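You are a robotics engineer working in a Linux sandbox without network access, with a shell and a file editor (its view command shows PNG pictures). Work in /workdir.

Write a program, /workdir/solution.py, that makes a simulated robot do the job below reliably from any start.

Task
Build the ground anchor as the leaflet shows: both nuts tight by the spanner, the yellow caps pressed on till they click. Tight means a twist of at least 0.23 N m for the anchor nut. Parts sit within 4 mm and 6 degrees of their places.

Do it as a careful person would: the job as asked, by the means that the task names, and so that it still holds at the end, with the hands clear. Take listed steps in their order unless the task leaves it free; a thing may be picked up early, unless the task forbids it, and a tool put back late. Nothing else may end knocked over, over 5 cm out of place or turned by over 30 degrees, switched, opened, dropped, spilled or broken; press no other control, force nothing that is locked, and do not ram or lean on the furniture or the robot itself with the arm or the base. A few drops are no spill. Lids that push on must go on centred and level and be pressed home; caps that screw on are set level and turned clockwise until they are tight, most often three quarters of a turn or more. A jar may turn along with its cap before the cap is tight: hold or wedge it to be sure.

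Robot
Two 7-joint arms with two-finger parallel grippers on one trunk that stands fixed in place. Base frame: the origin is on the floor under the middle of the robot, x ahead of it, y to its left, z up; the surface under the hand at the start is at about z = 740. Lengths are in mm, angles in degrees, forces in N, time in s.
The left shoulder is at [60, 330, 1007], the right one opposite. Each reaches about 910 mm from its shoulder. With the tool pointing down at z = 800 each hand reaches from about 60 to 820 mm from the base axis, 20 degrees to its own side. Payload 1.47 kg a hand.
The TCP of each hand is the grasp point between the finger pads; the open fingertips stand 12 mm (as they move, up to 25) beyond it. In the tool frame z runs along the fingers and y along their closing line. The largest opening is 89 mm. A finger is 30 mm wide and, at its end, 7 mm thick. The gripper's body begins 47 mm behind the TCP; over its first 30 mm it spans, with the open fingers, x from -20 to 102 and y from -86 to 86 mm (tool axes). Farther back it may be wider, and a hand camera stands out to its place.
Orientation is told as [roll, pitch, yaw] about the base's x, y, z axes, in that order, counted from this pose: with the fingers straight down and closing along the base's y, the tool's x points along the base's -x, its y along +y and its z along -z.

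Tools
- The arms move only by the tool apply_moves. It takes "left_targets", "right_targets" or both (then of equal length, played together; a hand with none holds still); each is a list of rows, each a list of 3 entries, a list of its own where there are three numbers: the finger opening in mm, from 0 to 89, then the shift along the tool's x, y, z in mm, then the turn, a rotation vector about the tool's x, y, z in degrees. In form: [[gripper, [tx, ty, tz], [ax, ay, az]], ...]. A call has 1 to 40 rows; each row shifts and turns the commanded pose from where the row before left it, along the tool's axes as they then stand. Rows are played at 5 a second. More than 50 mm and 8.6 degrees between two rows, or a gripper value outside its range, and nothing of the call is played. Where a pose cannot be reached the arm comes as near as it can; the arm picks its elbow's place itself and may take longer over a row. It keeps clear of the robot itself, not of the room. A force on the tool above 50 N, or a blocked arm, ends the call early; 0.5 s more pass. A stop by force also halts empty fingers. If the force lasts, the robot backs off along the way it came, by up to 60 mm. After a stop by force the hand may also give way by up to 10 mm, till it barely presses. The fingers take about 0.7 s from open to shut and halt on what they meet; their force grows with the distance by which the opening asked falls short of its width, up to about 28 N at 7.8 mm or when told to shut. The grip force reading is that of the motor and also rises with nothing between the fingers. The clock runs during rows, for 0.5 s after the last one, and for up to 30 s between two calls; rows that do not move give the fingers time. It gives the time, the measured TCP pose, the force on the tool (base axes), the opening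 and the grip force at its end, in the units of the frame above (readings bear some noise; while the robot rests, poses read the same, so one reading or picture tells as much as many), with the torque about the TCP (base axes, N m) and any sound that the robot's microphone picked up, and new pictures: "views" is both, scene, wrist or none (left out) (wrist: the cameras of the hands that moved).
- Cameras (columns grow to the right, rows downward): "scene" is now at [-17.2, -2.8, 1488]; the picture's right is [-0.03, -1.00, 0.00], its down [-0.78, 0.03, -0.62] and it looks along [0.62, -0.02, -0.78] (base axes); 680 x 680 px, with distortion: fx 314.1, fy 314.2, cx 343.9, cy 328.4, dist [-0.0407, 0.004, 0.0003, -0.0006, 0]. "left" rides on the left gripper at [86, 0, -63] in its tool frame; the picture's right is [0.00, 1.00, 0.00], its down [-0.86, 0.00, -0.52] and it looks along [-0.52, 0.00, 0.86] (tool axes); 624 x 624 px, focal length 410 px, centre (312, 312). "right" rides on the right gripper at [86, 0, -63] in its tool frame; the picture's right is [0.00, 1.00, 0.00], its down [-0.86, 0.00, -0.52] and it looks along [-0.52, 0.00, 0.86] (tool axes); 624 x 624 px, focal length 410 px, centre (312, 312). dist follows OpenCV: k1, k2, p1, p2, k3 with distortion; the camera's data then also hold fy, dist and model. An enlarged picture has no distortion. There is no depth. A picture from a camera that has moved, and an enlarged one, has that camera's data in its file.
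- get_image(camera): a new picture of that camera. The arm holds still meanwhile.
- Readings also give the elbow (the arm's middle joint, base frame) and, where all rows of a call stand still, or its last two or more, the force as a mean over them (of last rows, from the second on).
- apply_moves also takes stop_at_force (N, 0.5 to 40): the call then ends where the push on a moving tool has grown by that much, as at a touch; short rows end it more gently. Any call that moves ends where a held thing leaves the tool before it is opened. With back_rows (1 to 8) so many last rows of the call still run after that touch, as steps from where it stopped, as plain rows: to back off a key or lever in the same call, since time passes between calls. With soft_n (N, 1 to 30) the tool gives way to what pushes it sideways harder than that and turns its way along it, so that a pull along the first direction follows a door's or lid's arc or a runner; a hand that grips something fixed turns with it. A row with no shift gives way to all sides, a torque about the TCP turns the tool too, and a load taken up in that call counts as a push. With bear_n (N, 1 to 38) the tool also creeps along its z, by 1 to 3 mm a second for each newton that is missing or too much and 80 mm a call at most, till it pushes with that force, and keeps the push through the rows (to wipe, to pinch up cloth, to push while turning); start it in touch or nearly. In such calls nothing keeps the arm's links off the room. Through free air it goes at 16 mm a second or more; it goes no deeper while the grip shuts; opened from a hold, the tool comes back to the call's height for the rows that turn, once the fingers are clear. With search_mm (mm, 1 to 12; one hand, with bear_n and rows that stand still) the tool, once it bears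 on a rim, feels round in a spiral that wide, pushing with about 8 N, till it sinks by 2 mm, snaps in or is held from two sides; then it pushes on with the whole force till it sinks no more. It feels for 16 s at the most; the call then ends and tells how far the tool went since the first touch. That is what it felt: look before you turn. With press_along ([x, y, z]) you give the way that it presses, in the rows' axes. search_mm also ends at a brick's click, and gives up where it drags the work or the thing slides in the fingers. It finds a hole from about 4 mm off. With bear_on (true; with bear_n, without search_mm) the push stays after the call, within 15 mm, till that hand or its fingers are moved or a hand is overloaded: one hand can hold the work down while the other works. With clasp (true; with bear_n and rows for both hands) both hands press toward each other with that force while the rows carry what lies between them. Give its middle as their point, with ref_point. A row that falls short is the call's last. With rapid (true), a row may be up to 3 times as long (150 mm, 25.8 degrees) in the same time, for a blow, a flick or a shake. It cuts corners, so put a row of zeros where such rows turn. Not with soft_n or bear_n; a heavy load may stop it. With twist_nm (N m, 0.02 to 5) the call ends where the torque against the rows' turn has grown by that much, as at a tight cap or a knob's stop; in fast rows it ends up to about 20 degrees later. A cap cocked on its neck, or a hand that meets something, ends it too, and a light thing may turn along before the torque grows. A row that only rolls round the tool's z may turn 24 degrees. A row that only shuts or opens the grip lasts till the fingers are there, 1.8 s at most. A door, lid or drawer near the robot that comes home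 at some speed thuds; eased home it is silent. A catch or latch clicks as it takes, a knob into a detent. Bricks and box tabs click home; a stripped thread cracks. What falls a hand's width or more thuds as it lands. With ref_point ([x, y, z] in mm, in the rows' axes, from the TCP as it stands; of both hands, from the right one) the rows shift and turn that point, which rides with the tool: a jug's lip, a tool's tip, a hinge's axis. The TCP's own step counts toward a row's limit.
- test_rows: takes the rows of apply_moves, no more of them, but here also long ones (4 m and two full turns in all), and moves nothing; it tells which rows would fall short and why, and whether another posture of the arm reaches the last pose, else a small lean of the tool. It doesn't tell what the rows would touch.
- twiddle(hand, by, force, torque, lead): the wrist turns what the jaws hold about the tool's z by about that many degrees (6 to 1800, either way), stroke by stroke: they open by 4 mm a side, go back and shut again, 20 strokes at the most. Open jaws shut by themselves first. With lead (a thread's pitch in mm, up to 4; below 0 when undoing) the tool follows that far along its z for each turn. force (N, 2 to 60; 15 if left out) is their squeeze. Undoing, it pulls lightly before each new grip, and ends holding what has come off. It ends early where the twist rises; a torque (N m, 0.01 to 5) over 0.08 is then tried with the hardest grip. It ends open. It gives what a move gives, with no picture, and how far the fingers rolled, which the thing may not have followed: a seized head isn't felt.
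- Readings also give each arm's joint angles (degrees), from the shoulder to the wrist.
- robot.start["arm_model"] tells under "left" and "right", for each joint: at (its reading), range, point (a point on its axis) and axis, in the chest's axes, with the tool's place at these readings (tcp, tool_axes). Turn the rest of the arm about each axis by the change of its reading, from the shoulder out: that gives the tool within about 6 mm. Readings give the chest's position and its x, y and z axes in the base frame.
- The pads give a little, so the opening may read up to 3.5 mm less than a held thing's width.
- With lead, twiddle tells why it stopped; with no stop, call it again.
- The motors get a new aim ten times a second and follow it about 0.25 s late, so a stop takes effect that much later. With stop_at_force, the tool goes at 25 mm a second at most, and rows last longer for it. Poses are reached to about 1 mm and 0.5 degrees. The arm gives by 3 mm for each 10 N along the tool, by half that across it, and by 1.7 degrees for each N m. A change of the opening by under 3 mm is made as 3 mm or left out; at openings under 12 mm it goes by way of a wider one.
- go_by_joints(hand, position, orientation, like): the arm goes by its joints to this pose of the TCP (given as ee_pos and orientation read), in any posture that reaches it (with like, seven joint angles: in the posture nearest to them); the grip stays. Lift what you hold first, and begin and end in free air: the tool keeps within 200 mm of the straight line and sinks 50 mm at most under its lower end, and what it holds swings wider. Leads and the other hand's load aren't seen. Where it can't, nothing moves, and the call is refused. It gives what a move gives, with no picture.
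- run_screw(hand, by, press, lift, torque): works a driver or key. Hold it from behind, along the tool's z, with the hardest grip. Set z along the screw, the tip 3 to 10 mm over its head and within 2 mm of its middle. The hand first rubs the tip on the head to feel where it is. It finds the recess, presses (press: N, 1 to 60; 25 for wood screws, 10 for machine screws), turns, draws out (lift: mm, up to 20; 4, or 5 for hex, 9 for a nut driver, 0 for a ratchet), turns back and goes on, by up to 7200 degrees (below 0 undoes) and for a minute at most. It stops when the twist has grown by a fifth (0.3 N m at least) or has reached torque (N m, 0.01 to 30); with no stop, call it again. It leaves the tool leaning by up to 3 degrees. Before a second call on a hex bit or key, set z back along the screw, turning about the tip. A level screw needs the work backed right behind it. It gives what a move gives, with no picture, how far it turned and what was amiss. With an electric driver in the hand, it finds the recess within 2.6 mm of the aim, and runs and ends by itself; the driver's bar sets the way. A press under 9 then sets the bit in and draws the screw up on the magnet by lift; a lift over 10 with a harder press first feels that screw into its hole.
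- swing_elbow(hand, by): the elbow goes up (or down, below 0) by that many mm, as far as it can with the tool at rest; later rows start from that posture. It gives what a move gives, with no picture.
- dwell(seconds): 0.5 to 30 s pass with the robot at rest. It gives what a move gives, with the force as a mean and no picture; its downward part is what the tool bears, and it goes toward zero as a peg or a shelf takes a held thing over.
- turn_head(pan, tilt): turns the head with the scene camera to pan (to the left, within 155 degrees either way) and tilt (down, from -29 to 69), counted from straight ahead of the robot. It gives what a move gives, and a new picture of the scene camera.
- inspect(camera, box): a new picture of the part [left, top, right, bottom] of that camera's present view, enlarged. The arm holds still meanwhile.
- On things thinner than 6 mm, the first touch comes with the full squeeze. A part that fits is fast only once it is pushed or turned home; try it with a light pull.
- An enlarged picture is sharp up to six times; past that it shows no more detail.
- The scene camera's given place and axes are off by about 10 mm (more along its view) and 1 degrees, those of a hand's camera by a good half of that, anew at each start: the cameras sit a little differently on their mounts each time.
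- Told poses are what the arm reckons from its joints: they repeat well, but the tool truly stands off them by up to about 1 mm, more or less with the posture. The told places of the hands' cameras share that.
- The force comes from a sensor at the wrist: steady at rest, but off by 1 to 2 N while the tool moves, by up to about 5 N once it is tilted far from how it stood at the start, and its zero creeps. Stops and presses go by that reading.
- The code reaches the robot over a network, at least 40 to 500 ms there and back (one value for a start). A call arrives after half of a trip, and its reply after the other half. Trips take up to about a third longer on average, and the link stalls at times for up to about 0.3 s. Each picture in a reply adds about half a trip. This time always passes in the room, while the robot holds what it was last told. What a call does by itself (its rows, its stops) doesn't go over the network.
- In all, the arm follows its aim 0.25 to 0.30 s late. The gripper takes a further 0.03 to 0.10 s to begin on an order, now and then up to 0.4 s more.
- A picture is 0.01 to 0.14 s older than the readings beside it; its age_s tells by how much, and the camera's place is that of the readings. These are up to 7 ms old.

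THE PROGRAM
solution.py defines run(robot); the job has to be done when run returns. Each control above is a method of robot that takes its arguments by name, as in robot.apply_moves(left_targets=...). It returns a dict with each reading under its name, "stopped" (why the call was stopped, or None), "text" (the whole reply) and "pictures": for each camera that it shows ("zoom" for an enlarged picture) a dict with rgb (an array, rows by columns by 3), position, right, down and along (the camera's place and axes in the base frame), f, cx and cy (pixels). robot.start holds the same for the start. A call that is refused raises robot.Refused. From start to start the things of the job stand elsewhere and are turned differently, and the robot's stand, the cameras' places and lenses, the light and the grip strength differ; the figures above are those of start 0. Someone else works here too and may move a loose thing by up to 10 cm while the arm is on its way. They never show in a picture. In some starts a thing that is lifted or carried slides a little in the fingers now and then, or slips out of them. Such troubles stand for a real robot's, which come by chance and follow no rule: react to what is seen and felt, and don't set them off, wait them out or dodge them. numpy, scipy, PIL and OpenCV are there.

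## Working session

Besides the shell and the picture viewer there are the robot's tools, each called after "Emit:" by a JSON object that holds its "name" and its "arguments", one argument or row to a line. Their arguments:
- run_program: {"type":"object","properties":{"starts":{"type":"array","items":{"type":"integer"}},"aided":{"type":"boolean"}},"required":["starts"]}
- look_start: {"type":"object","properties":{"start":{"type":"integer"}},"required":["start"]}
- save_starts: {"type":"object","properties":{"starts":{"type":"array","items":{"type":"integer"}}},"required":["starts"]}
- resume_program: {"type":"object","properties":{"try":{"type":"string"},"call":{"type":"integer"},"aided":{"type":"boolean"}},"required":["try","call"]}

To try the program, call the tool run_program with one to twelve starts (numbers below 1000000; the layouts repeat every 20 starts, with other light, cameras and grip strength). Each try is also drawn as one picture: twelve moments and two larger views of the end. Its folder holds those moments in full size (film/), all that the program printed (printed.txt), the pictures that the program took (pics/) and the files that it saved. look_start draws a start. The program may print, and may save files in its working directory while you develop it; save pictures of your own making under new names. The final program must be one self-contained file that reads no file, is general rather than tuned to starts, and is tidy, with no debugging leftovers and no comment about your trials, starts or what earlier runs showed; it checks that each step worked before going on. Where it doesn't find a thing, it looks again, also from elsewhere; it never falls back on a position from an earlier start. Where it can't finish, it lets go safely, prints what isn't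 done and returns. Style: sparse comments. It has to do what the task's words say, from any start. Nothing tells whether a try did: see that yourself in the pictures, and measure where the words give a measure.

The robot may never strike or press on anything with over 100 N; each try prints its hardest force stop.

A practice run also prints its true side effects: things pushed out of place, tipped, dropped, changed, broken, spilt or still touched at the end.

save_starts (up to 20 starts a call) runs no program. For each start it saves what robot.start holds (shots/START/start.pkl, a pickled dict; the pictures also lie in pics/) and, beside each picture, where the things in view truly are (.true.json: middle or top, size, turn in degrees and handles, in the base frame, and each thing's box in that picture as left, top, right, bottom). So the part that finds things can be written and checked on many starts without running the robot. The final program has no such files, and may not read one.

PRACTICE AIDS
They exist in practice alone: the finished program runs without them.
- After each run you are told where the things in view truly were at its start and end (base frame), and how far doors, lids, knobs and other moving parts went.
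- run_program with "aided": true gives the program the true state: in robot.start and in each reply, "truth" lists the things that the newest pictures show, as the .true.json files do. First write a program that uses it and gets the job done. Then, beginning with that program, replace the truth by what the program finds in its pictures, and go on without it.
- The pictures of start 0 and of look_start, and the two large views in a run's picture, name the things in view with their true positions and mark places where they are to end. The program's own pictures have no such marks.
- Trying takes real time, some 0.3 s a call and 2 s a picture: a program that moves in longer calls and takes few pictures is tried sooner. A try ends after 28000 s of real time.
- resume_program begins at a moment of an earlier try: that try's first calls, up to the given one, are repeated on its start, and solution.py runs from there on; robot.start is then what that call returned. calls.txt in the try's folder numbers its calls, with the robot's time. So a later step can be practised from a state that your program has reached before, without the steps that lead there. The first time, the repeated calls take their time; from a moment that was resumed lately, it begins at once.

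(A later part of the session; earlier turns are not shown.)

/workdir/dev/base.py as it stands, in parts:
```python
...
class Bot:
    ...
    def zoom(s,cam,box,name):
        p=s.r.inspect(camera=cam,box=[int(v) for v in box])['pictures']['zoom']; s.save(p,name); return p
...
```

```bash
cd /workdir; md5sum solution.py dev/final_candidate_1.py runs/037_start100/solution.py runs/038_start119/solution.py; for d in runs/037_* runs/038_*; do sed "s|^|$d: |" $d/printed.txt; done; echo; cat runs/037_*/printed.txt runs/038_*/printed.txt | grep -c 'slipped out'; cat runs/037_*/printed.txt runs/038_*/printed.txt | grep -c 'not done'
python3 - <<'E'
import glob,cv2,numpy as np
T=[]
for d in sorted(glob.glob('runs/037_*')+glob.glob('runs/038_*')):
    im=cv2.imread(sorted(glob.glob(d+'/film/*.png'))[-1]); h,w=im.shape[:2]
    c=cv2.resize(im[int(.36*h):int(.80*h),int(.2*w):int(.8*w)],(400,294),interpolation=cv2.INTER_CUBIC)
    cv2.putText(c,d[-3:],(4,20),0,.7,(0,0,0),4); cv2.putText(c,d[-3:],(4,20),0,.7,(0,255,255),2); T.append(c)
cv2.imwrite('/tmp/ends.png',np.vstack([np.hstack(T[i:i+4]) for i in range(0,20,4)]))
E
```

```text
e6af9bc375a6faa2ce7123ec13df755a  solution.py
e6af9bc375a6faa2ce7123ec13df755a  dev/final_candidate_1.py
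e6af9bc375a6faa2ce7123ec13df755a  runs/037_start100/solution.py
e6af9bc375a6faa2ce7123ec13df755a  runs/038_start119/solution.py
runs/037_start101: the left nut tightened: the spanner slipped out of the fingers
runs/037_start103: the ring laid in its groove: the ring is not seen in the fingers
runs/037_start104: the clamp put on: the clamp slipped out of the fingers
runs/037_start104: the right nut tightened: the spanner slipped out of the fingers
runs/037_start104: the spanner put back: the spanner slipped out of the fingers
runs/037_start109: the ring laid in its groove: the ring is not seen in the fingers
runs/037_start109: the spanner put back: the spanner slipped out of the fingers
runs/038_start112: the clamp put on: the clamp slipped out of the fingers
runs/038_start112: the spanner put back: the spanner slipped out of the fingers
runs/038_start115: the clamp put on: the clamp slipped out of the fingers
runs/038_start116: the left nut tightened: the spanner slipped out of the fingers
runs/038_start116: the left nut tightened: the spanner slipped out of the fingers
runs/038_start116: the right nut tightened: the spanner slipped out of the fingers

11
0
```

View /tmp/ends.png

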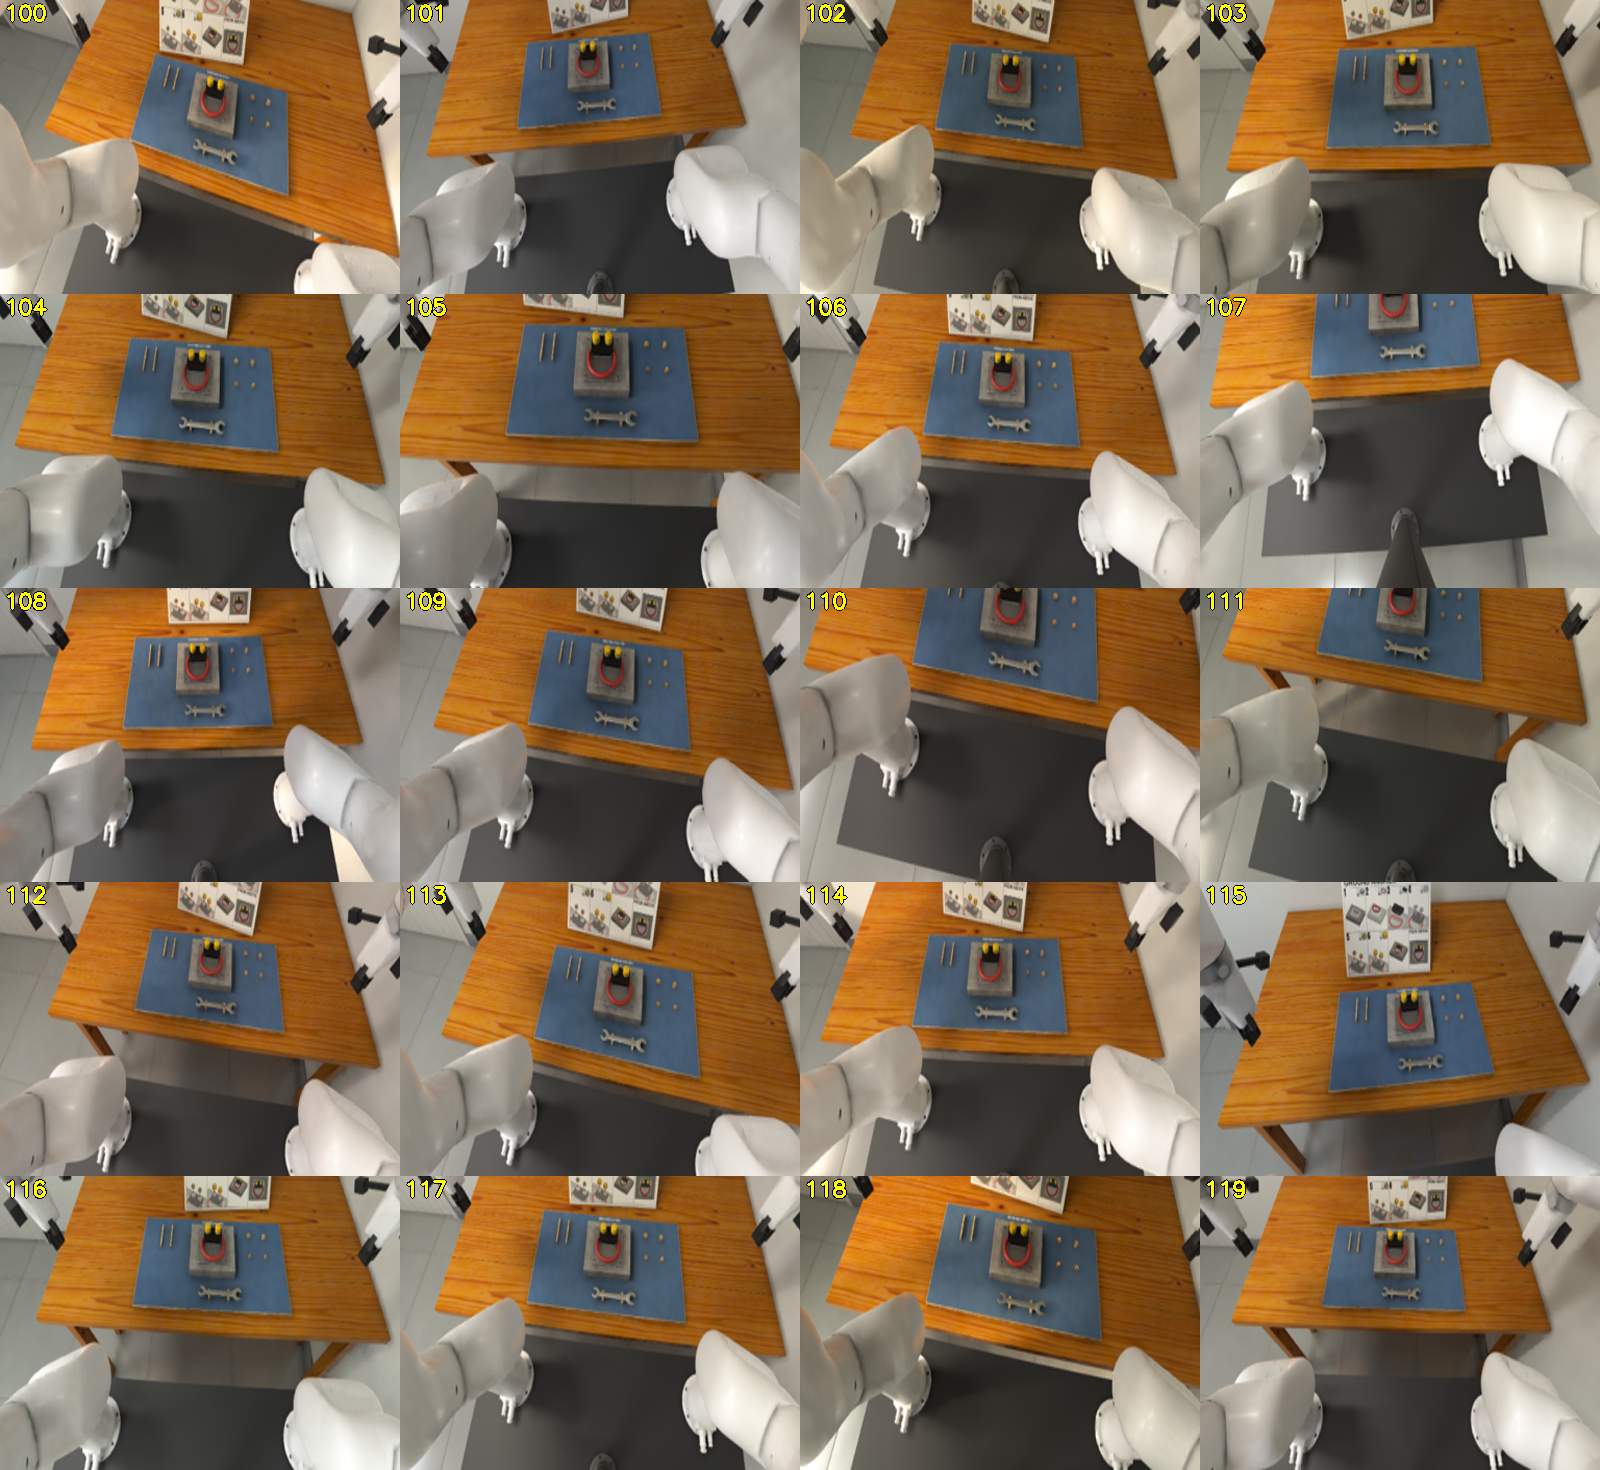

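```bash
cd /workdir; python3 - <<'E'
import glob,cv2,numpy as np,os
def tile(f,t):
    c=cv2.resize(cv2.imread(f),(300,300),interpolation=cv2.INTER_AREA)
    cv2.putText(c,t,(4,20),0,.6,(0,0,0),4); cv2.putText(c,t,(4,20),0,.6,(0,255,255),2); return c
rows=[]
r=[]
for d in ('runs/037_start107','runs/038_start110','runs/038_start111'):
    r.append(tile(sorted(glob.glob(d+'/pics/*.png'))[-1],d[-3:]+' last'))
    r.append(tile(sorted(glob.glob(d+'/film/*.png'))[-1],d[-3:]+' end'))
rows.append(np.hstack(r))
for d in ('runs/037_start103','runs/037_start109'):
    fs=sorted(glob.glob(d+'/pics/*zoom.png'))[9:15]
    rows.append(np.hstack([tile(f,d[-3:]+' '+os.path.basename(f)[:3]) for f in fs]))
cv2.imwrite('/tmp/chk.png',np.vstack(rows))
E
```

```text
(no output)
```

View /tmp/chk.png

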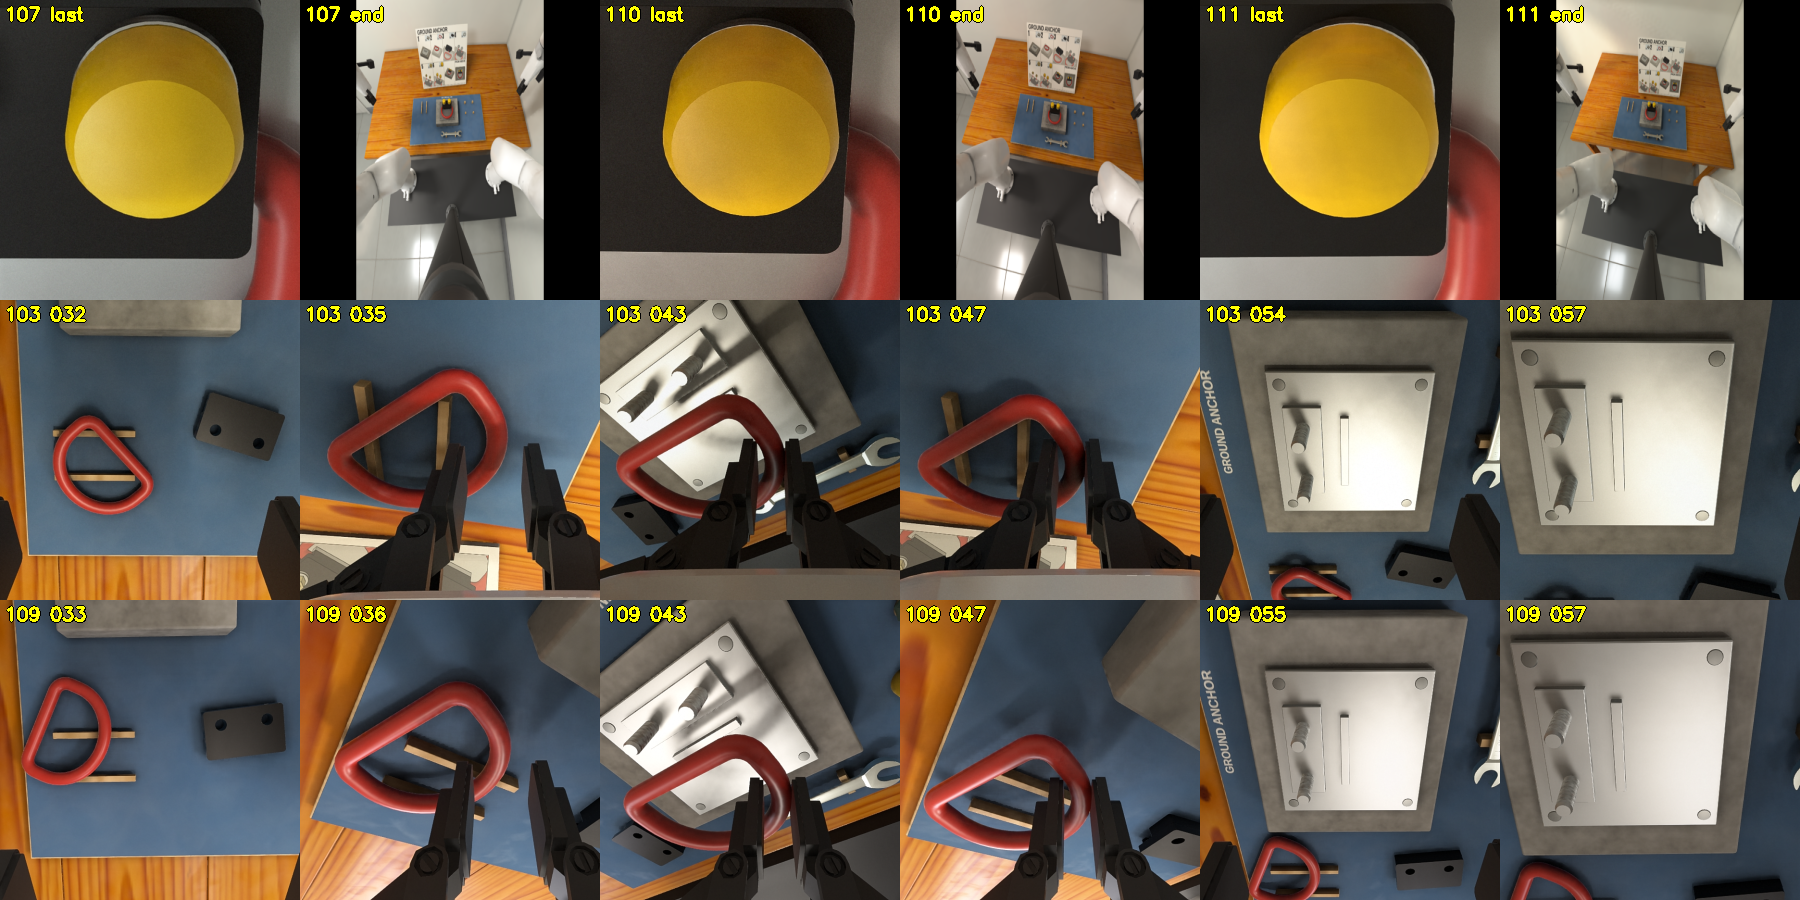

